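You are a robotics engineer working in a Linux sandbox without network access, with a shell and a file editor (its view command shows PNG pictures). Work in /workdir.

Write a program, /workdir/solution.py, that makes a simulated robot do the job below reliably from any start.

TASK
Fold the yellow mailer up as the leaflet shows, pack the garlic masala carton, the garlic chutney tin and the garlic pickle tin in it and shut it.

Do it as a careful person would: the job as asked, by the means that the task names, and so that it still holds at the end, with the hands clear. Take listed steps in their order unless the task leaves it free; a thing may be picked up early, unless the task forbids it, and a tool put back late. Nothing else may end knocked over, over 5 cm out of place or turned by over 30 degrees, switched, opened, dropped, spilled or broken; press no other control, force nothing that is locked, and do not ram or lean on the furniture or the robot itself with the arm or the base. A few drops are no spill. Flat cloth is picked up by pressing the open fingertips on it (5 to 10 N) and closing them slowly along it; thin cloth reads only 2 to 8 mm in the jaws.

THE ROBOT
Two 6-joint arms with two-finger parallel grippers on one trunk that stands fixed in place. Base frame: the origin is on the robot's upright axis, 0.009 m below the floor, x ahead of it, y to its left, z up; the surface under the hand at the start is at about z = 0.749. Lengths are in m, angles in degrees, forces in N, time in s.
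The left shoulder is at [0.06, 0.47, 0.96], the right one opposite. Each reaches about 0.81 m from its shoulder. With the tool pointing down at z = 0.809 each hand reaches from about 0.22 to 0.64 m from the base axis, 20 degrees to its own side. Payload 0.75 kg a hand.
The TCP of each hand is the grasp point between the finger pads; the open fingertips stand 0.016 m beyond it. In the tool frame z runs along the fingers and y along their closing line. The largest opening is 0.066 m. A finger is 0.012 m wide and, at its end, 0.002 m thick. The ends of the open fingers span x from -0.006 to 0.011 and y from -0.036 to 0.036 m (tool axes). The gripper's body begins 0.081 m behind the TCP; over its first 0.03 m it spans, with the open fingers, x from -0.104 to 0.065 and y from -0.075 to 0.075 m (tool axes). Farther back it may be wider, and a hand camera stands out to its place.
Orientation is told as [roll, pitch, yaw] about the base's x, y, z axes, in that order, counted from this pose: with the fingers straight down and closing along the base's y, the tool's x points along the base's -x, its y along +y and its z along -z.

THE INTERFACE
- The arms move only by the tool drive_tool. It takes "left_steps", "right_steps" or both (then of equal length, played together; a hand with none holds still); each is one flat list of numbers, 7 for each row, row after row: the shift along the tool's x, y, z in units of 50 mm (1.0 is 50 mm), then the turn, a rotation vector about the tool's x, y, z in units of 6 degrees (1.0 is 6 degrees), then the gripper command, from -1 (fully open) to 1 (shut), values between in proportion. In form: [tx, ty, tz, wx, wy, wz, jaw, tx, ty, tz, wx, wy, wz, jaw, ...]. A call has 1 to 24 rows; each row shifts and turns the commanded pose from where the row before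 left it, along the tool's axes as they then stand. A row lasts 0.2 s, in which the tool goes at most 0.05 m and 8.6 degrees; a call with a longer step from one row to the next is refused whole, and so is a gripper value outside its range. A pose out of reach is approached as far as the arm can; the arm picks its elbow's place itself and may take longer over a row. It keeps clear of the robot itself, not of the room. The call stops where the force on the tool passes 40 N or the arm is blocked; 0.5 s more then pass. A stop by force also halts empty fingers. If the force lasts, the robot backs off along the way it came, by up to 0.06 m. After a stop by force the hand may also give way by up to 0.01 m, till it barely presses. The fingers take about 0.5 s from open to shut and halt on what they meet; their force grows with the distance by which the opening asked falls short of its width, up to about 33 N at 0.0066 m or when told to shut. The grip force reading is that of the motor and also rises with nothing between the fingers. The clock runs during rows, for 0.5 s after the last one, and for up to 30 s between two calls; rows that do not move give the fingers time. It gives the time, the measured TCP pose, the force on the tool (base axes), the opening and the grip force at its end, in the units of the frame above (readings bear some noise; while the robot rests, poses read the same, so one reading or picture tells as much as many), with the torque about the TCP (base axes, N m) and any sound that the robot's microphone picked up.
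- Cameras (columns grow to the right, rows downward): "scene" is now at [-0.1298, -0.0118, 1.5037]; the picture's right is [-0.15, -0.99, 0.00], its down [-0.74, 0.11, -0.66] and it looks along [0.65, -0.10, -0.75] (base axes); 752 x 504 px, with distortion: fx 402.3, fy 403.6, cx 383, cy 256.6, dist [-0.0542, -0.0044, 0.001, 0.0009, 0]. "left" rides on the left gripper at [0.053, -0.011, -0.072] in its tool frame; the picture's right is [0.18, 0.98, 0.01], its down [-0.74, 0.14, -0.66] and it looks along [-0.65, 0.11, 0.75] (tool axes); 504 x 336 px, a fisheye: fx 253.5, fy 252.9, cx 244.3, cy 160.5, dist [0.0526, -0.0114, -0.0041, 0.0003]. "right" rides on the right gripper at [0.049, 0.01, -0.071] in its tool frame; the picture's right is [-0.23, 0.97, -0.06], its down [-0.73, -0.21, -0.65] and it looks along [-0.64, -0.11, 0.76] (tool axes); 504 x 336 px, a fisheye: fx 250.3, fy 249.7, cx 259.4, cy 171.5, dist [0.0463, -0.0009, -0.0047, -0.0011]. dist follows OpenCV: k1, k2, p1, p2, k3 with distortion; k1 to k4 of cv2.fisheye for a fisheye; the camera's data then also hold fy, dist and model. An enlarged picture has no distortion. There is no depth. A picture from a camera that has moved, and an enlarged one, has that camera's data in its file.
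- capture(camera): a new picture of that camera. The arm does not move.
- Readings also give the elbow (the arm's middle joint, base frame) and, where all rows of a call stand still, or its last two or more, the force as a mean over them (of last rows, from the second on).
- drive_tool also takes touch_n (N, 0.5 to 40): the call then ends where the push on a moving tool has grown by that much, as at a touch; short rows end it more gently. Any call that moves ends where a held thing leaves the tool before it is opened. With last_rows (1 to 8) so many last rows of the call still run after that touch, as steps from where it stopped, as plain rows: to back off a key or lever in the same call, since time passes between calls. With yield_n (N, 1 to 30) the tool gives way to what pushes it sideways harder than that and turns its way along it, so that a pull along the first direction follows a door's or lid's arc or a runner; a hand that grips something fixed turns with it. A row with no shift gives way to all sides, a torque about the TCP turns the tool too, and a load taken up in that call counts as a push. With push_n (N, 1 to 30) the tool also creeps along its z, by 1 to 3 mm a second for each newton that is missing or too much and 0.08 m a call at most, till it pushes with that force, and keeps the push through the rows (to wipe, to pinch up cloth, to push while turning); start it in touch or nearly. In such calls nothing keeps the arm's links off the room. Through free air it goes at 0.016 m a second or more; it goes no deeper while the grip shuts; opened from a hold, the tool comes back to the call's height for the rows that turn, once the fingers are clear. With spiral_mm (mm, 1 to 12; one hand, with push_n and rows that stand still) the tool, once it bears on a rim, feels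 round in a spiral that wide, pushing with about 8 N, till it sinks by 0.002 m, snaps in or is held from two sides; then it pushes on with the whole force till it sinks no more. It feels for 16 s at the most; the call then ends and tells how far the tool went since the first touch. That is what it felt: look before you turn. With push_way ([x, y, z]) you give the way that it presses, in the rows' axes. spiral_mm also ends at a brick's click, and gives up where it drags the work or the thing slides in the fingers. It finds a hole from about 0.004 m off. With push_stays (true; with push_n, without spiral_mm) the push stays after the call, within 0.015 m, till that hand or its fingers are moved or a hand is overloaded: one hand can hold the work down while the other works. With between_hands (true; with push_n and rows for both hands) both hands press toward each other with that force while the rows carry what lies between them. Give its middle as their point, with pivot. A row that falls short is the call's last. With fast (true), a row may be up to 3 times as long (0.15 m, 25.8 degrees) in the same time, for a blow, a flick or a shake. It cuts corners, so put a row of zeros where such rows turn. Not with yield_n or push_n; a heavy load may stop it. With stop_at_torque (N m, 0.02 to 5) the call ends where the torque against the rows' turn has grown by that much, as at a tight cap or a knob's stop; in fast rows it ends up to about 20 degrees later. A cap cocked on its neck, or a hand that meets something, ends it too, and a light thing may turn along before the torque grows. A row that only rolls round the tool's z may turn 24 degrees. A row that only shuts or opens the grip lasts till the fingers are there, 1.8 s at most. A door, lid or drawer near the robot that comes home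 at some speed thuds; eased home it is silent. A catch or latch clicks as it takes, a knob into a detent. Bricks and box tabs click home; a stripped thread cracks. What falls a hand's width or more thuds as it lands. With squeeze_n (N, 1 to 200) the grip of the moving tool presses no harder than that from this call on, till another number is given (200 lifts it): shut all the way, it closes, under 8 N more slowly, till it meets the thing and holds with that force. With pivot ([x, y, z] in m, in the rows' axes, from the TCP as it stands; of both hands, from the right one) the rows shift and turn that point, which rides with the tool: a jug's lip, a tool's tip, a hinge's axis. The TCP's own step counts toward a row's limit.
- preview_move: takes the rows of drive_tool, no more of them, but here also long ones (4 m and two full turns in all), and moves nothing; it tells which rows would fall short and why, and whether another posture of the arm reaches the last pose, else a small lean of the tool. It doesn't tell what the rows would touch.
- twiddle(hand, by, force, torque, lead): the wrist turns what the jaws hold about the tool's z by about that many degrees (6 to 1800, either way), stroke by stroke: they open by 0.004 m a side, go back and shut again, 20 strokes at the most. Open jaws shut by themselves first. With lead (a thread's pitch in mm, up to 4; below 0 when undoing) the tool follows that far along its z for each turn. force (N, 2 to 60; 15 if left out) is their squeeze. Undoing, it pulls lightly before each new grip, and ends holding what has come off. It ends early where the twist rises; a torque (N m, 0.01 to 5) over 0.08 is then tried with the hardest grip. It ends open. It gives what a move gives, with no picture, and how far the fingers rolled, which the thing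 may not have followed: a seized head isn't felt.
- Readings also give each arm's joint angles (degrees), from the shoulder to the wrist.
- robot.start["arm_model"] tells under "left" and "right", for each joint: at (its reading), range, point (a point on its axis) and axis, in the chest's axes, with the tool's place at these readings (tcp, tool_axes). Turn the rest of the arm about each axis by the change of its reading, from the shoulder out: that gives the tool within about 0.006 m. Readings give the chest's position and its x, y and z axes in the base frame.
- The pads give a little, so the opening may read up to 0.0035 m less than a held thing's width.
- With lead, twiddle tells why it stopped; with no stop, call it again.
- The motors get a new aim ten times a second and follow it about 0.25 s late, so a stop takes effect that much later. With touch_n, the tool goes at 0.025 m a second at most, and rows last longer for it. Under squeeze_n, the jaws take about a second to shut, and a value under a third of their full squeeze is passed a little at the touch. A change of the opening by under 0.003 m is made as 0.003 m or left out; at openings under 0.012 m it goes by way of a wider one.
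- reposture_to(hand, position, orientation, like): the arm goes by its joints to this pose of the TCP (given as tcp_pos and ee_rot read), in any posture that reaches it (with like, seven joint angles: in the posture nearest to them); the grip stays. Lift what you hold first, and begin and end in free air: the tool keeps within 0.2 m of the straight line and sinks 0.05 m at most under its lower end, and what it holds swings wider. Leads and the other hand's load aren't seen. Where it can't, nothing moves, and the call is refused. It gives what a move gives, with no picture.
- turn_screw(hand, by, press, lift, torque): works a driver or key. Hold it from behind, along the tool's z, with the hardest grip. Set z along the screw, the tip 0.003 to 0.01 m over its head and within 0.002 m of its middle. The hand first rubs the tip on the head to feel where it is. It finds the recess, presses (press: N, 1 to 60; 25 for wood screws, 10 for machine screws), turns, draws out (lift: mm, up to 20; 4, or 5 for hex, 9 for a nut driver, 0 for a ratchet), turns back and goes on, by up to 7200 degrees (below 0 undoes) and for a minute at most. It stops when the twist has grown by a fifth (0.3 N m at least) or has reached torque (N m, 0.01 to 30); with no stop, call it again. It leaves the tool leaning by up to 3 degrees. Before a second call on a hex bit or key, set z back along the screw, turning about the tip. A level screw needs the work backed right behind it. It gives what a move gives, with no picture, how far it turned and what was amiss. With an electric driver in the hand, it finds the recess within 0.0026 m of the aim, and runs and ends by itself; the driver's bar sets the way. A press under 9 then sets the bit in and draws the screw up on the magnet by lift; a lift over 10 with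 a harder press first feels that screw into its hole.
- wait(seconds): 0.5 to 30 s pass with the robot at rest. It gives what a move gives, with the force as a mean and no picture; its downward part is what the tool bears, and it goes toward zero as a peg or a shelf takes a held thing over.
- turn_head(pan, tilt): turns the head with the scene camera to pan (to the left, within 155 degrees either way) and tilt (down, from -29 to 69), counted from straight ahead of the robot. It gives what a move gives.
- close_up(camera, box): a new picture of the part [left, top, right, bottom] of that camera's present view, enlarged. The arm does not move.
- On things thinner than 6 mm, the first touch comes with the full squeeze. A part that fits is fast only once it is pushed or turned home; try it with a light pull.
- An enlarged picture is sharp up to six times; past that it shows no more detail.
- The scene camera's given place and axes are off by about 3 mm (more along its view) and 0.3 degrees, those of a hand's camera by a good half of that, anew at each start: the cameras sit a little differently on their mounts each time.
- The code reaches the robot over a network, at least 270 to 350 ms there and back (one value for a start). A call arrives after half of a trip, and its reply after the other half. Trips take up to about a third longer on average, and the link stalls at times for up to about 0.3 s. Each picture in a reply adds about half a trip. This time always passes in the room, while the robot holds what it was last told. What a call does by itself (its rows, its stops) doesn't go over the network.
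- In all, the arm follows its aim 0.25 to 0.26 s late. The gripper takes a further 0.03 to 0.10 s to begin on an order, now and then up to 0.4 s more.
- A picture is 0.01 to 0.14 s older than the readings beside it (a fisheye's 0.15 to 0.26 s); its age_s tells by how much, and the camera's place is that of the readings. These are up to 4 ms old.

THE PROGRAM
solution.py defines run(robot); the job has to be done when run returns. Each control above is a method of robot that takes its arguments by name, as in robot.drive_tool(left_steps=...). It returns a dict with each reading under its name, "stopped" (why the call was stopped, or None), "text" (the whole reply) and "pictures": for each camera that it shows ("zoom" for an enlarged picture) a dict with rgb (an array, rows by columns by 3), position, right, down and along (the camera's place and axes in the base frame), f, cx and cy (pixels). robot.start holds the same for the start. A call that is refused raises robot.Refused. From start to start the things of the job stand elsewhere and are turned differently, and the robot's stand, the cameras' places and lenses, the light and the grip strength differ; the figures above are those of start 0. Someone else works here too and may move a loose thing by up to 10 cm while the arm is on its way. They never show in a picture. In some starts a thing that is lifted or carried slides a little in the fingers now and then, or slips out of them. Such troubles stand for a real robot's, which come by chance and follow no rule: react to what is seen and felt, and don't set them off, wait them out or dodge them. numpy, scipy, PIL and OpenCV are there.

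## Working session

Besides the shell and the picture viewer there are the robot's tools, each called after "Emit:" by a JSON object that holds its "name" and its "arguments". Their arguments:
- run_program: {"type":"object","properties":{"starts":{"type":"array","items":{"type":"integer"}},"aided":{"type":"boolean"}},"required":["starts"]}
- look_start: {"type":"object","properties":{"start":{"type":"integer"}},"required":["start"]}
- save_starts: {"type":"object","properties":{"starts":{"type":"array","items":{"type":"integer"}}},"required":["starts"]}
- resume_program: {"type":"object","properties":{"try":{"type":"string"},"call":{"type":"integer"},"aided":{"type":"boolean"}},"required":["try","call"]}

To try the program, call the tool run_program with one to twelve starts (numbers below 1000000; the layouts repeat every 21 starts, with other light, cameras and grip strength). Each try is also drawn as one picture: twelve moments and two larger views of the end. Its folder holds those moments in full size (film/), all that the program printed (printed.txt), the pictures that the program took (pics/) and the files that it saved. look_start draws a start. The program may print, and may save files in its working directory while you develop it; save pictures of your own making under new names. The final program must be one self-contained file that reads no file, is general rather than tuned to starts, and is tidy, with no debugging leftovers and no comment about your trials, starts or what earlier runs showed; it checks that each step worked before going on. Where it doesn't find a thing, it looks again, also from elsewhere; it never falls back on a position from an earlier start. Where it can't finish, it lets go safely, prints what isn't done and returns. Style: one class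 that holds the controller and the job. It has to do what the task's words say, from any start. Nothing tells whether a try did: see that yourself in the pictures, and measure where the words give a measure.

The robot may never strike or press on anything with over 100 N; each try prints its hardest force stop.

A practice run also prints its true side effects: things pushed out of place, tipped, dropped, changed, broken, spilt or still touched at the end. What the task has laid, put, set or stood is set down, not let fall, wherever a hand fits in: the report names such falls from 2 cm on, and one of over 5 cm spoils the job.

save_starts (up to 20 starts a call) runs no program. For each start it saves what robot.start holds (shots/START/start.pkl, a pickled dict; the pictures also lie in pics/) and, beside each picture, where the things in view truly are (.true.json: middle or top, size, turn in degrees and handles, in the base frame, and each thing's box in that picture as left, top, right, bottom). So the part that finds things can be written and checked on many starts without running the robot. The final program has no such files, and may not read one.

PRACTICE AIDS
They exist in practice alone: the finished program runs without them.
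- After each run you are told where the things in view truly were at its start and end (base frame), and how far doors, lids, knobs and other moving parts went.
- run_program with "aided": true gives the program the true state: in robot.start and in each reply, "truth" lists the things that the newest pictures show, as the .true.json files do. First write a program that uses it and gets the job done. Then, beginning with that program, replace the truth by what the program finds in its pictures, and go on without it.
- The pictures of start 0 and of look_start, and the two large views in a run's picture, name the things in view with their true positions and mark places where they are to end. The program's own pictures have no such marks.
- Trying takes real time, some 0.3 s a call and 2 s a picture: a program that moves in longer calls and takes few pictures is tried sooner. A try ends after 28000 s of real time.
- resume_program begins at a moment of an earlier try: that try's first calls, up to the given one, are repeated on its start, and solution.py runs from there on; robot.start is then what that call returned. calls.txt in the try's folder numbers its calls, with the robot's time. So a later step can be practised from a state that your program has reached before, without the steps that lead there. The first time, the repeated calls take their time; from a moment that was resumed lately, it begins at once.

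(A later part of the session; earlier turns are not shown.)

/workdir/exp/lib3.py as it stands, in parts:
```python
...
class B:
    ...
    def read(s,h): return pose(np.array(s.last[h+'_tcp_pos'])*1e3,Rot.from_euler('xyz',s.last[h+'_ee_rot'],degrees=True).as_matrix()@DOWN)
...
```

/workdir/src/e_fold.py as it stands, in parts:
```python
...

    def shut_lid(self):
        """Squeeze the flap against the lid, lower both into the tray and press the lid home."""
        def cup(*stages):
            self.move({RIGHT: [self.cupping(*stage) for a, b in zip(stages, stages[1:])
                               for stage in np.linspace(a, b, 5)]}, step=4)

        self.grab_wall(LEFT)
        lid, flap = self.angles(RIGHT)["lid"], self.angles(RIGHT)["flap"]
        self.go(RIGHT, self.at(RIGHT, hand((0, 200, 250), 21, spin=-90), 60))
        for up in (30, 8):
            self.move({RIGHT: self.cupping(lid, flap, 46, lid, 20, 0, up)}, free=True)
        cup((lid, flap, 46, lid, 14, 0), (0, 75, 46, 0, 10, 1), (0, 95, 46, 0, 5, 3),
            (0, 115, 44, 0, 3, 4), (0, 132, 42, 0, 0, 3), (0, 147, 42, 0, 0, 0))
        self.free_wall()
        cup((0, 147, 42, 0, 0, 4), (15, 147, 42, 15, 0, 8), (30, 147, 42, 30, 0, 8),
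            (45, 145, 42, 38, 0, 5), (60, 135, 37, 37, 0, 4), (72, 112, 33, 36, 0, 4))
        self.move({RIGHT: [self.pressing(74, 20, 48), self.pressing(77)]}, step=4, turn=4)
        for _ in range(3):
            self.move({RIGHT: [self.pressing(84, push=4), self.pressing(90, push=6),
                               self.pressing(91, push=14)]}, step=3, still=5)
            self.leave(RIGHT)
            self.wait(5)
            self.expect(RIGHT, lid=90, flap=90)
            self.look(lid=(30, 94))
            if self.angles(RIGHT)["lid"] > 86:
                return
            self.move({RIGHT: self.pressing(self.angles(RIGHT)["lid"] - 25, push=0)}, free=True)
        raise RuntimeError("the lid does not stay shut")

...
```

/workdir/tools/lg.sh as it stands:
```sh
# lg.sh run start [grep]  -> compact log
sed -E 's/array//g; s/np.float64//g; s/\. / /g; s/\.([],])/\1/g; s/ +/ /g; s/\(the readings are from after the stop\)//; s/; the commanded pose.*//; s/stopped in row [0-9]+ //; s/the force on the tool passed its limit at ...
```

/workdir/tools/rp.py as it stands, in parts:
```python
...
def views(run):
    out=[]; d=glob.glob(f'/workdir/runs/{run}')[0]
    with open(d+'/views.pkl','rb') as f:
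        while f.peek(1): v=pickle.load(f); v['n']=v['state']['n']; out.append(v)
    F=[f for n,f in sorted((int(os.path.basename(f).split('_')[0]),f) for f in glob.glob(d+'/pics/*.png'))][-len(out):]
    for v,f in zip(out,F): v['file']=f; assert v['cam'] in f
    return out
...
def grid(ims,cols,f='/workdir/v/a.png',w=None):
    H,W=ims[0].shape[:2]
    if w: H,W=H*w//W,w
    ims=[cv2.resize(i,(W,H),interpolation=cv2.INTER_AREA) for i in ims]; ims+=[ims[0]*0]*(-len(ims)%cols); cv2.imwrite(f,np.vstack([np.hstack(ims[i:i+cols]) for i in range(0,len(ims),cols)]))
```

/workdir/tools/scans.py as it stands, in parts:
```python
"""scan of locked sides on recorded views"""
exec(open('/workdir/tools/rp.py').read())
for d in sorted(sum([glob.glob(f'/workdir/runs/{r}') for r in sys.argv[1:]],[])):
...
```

Emit:
{"name": "resume_program", "arguments": {"try": "069_start49", "call": 660, "aided": true}}

```text
start 49: the program ran to its end; ended at 1633 s after 67 calls; force stops 0; side effects: none; picture: runs/070_start49/film.png
truly, at the start (base frame, m): yellow mailer middle [0.293, 0.086, 0.745], turned -92.0 degrees; garlic masala carton middle [0.432, -0.348, 0.753], turned -95.0 degrees; yellow mailer inside top [0.297, 0.086, 0.746], turned -92.0 degrees; garlic chutney tin middle [0.511, -0.147, 0.754], turned -148.0 degrees; garlic pickle tin middle [0.346, 0.41, 0.756], turned 104.0 degrees; yellow mailer left lid wing middle [0.483, 0.189, 0.745], turned to 0.0 degrees (shut 90.0, open 0.0); yellow mailer left back ear middle [0.39, 0.205, 0.745], turned to 0.0 degrees (shut 90.0, open 0.0); yellow mailer left inner wall middle [0.302, 0.285, 0.745], turned to 0.0 degrees (shut 90.0, open 0.0); yellow mailer left wall top middle [0.3, 0.251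, 0.745], turned to 0.0 degrees (shut 90.0, open 0.0); yellow mailer right wall top middle [0.286, -0.078, 0.745], turned to 0.0 degrees (shut 90.0, open 0.0); yellow mailer right inner wall middle [0.285, -0.113, 0.745], turned to 0.0 degrees (shut 90.0, open 0.0); yellow mailer right outer wall middle [0.288, -0.044, 0.745], turned to 0.0 degrees (shut 90.0, open 0.0); yellow mailer left outer wall middle [0.299, 0.216, 0.745], turned to 0.0 degrees (shut 90.0, open 0.0); yellow mailer right front ear middle [0.197, -0.032, 0.745], turned to -0.0 degrees (shut 90.0, open 0.0); yellow mailer right back ear middle [0.38, -0.04, 0.745], turned to 0.0 degrees (shut 90.0, open 0.0); yellow mailer lid middle [0.478, 0.078, 0.745], turned to -0.0 degrees (shut 90.0, open 0.0)
truly, at the end (base frame, m): yellow mailer middle [0.348, -0.003, 0.745], turned -75.0 degrees; yellow mailer inside top [0.352, -0.002, 0.746], turned -75.0 degrees; garlic chutney tin middle [0.334, -0.04, 0.757], turned -80.0 degrees; garlic pickle tin middle [0.386, -0.028, 0.759], turned 78.0 degrees; yellow mailer right wall top middle [0.372, -0.095, 0.808], turned to 89.7 degrees (shut 90.0, open 0.0); yellow mailer right front ear middle [0.339, -0.103, 0.775], turned to 89.5 degrees (shut 90.0, open 0.0); yellow mailer right lid wing middle [0.365, -0.088, 0.802], turned to 89.3 degrees (shut 90.0, open 0.0); yellow mailer right outer wall middle [0.373, -0.098, 0.776], turned to 89.6 degrees (shut 90.0, open 0.0); yellow mailer right inner wall middle [0.371, -0.091, 0.777], turned to 89.6 degrees (shut 90.0, open 0.0); yellow mailer right back ear middle [0.404, -0.086, 0.774], turned to 89.6 degrees (shut 90.0, open 0.0); yellow mailer tuck flap middle [0.293, -0.017, 0.813], turned to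 101.8 degrees (shut 90.0, open 0.0); yellow mailer lid middle [0.351, -0.002, 0.825], turned to 72.5 degrees (shut 90.0, open 0.0); yellow mailer front wall middle [0.288, -0.018, 0.776], turned to 89.3 degrees (shut 90.0, open 0.0)
truly, parts that move: yellow mailer left lid wing turns from 90 (shut) to 0 (open) degrees: 0 at the start, 0 to 146.6 on the way, 88.6 at the end; yellow mailer left back ear turns from 90 (shut) to 0 (open) degrees: 0 at the start, -21.5 to 133.9 on the way, 89.6 at the end; yellow mailer left inner wall turns from 90 (shut) to 0 (open) degrees: 0 at the start, 0 to 102.6 on the way, 91.1 at the end; yellow mailer left wall top turns from 90 (shut) to 0 (open) degrees: 0 at the start, 0 to 98.6 on the way, 88.2 at the end; yellow mailer right wall top turns from 90 (shut) to 0 (open) degrees: 0 at the start, 0 to 98.9 on the way, 89.7 at the end; yellow mailer right inner wall turns from 90 (shut) to 0 (open) degrees: 0 at the start, -0.1 to 102.3 on the way, 89.6 at the end; yellow mailer right outer wall turns from 90 (shut) to 0 (open) degrees: 0 at the start, -0.5 to 90.4 on the way, 89.6 at the end; yellow mailer left outer wall turns from 90 (shut) to 0 (open) degrees: 0 at the start, -0.4 to 90.4 on the way, 89.6 at the end
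```

```bash
cd /workdir; W=190 bash tools/lg.sh 070 49 | sed -E 's/ [LR](be|fe|o|t|i)[0-9]+//g; s/shut_lid//'; cat > /tmp/v.py <<'E'
import sys
exec(open('tools/rp.py').read())
V=[v for v in views(sys.argv[1]) if v['n'] in eval(sys.argv[2])]
grid([cv2.putText(cv2.imread(v['file']),str(v['n']),(10,40),0,1.4,(255,255,255),2) for v in V],int(sys.argv[3]),w=1440//int(sys.argv[3]))
E
```

```text
660 0s STEP shutting the lid
661 0s look :6.grab_wall:7 True met0.67 M[361.6 4.1 746.5 16.4] err[-4.4 -0.9 1.5 0.4] b92(89) f90 k54 Lw87 Rw90(90!!)(90)(90)(89!!)
664 1536s > :8.go:11 r w59.9 off[-0.6 -2.7 2.6] F12 TRUE[366 5 745 16 0] b89 f89 k54 Lw88 Rw89
666 1539s > :10 r w59.9 off[0.8 -3.7 3.3] F12 TRUE[366 5 745 16 0] b89 f89 k54 Lw88 Rw89
668 1541s > :10 r w59.9 off[-2.2 -2.3 15.3] F4 TRUE[366 5 745 16 0] b89 f89 k54 Lw88 Rw89
670 1544s > :11.cup:1 r w53.8 off[0.1 0.5 -4.5] F27 TRUE[366 5 745 16 0] b89 f89 l3 k70 Lw88 Rw89
672 1547s > :11.cup:1 r w53.8 off[-0.2 0.4 -4.9] F23 TRUE[366 5 745 16 0] b89 f89 l4 k88 Lw88 Rw89
674 1550s > :11.cup:1 r w47.0 off[-0.9 0.6 -10.9] F9 TRUE[366 5 745 16 0] f89 l7 k124 Lw88 Rw89
676 1553s > :11.cup:1 r w32.5 off[1.1 0.4 -9.1] F3 TRUE[366 5 745 16 0] f89 k145 Lw88 Rw89
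678 1555s > :11.cup:1 r w24.6 off[0.8 0.2 -4 ] F19 TRUE[366 5 745 16 0] f89 k151 Lw88 Rw89
680 1558s > :13.free_wall:2 l w8.7 off[5 -0.2 0.6] F8 TRUE[366 5 745 16 0] f89 k151 Lw88 Rw89
682 1560s > :13.free_wall:3 l w29.7 off[6.4 0.3 -0.5] F7 TRUE[366 5 745 17 0] f89 k152 Lw88 Rw89
684 1563s > :13.free_wall:4 l w29.7 off[1.7 -3 -2.3] F10 TRUE[365 5 745 17 0] b90 k151 Lw88 Rw89
686 1566s > :14.cup:1 r w24.9 off[-1.4 -3.8 -14.6] F18 TRUE[364 2 745 16 0] b91 f89 l10 k156 Lw88 Rw89
688 1569s > :14.cup:1 r w24.9 off[-0.3 -6.3 -13.7] F13 TRUE[358 -1 745 16 0] b91 f89 l20 k157 Lw88 Rw89
690 1572s > :14.cup:1 r w25.2 off[2.4 -6.2 -11.7] F11 TRUE[358 -1 745 16 0] b91 f89 l34 k156 Lw88 Rw89
692 1575s > :14.cup:1 r w26.9 off[6.6 -5.4 -7 ] F7 TRUE[358 -1 745 16 0] b91 f89 l45 k155 Lw88 Rw89
694 1578s > :14.cup:1 r w34.7 off[6.5 -3.1 -6.6] F5 TRUE[356 0 745 16 0] b91 f89 l59 k146 Lw88 Rw89
696 1581s > :14.cup:1 r w40.0 off[6.1 -2.3 -7.2] F5 TRUE[354 -1 745 15 0] b91 f89 l71 k140 Lw89 Rw89
698 1585s > :16 r w56.3 off[4.4 -0.4 -5 ] F11 TRUE[350 -2 745 15 0] b91 f89 l73 k114 Lw89 Rw89
700 1587s > :16 r w60.8 off[2.6 -0.1 -6 ] F9 TRUE[348 -3 745 15 0] b91 f89 l77 k100 Lw89 Rw89
702 1590s > :18 r w60.5 off[2.7 -1.1 -0.4] F21 TRUE[348 -3 745 15 0] b91 f89 l91 k94 Lw89 Rw89
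704 1593s > :18 r w60.2 off[2.7 -1.3 0.8] F29 TRUE[348 -3 745 15 0] b91 f89 l91 k94 Lw89 Rw89
706 1596s > :20.leave:4 r w60.2 off[1.1 2.4 -4.3] F6 TRUE[348 -3 745 15 0] b91 f89 l86 k93 Lw89 Rw89
708 1599s > :20.leave:5 r w60.2 off[3.8 5.3 -2.3] F12 TRUE[348 -3 745 15 0] l72 Lw89 Rw89
710 1601s > :20.leave:5 r w60.2 off[2.7 3.2 -4 ] F12 TRUE[348 -3 745 15 0] Lw89 Rw89
716 1608s look :23 False met0.56 M[343.2 -4.5 746.5 14.7] err[-4.8 -1.5 1.5 -0.3] b89 f90 l94 k90 Lw87(89) Rw90(90)(90)(90)(88!!)(90!!) 
716 1608s MARK 16
721 1621s ANCHOR let_go:13.home:3 right [0 -0 0 0 -0 -0] [0 -0.3 0 -0.1 -0 0.1]
```

```bash
cd /workdir && wc -l src/*.py
```

```text
  215 src/a_head.py
  224 src/b_arm.py
  281 src/c_eyes.py
  253 src/d_goods.py
  523 src/e_fold.py
 1496 total
```

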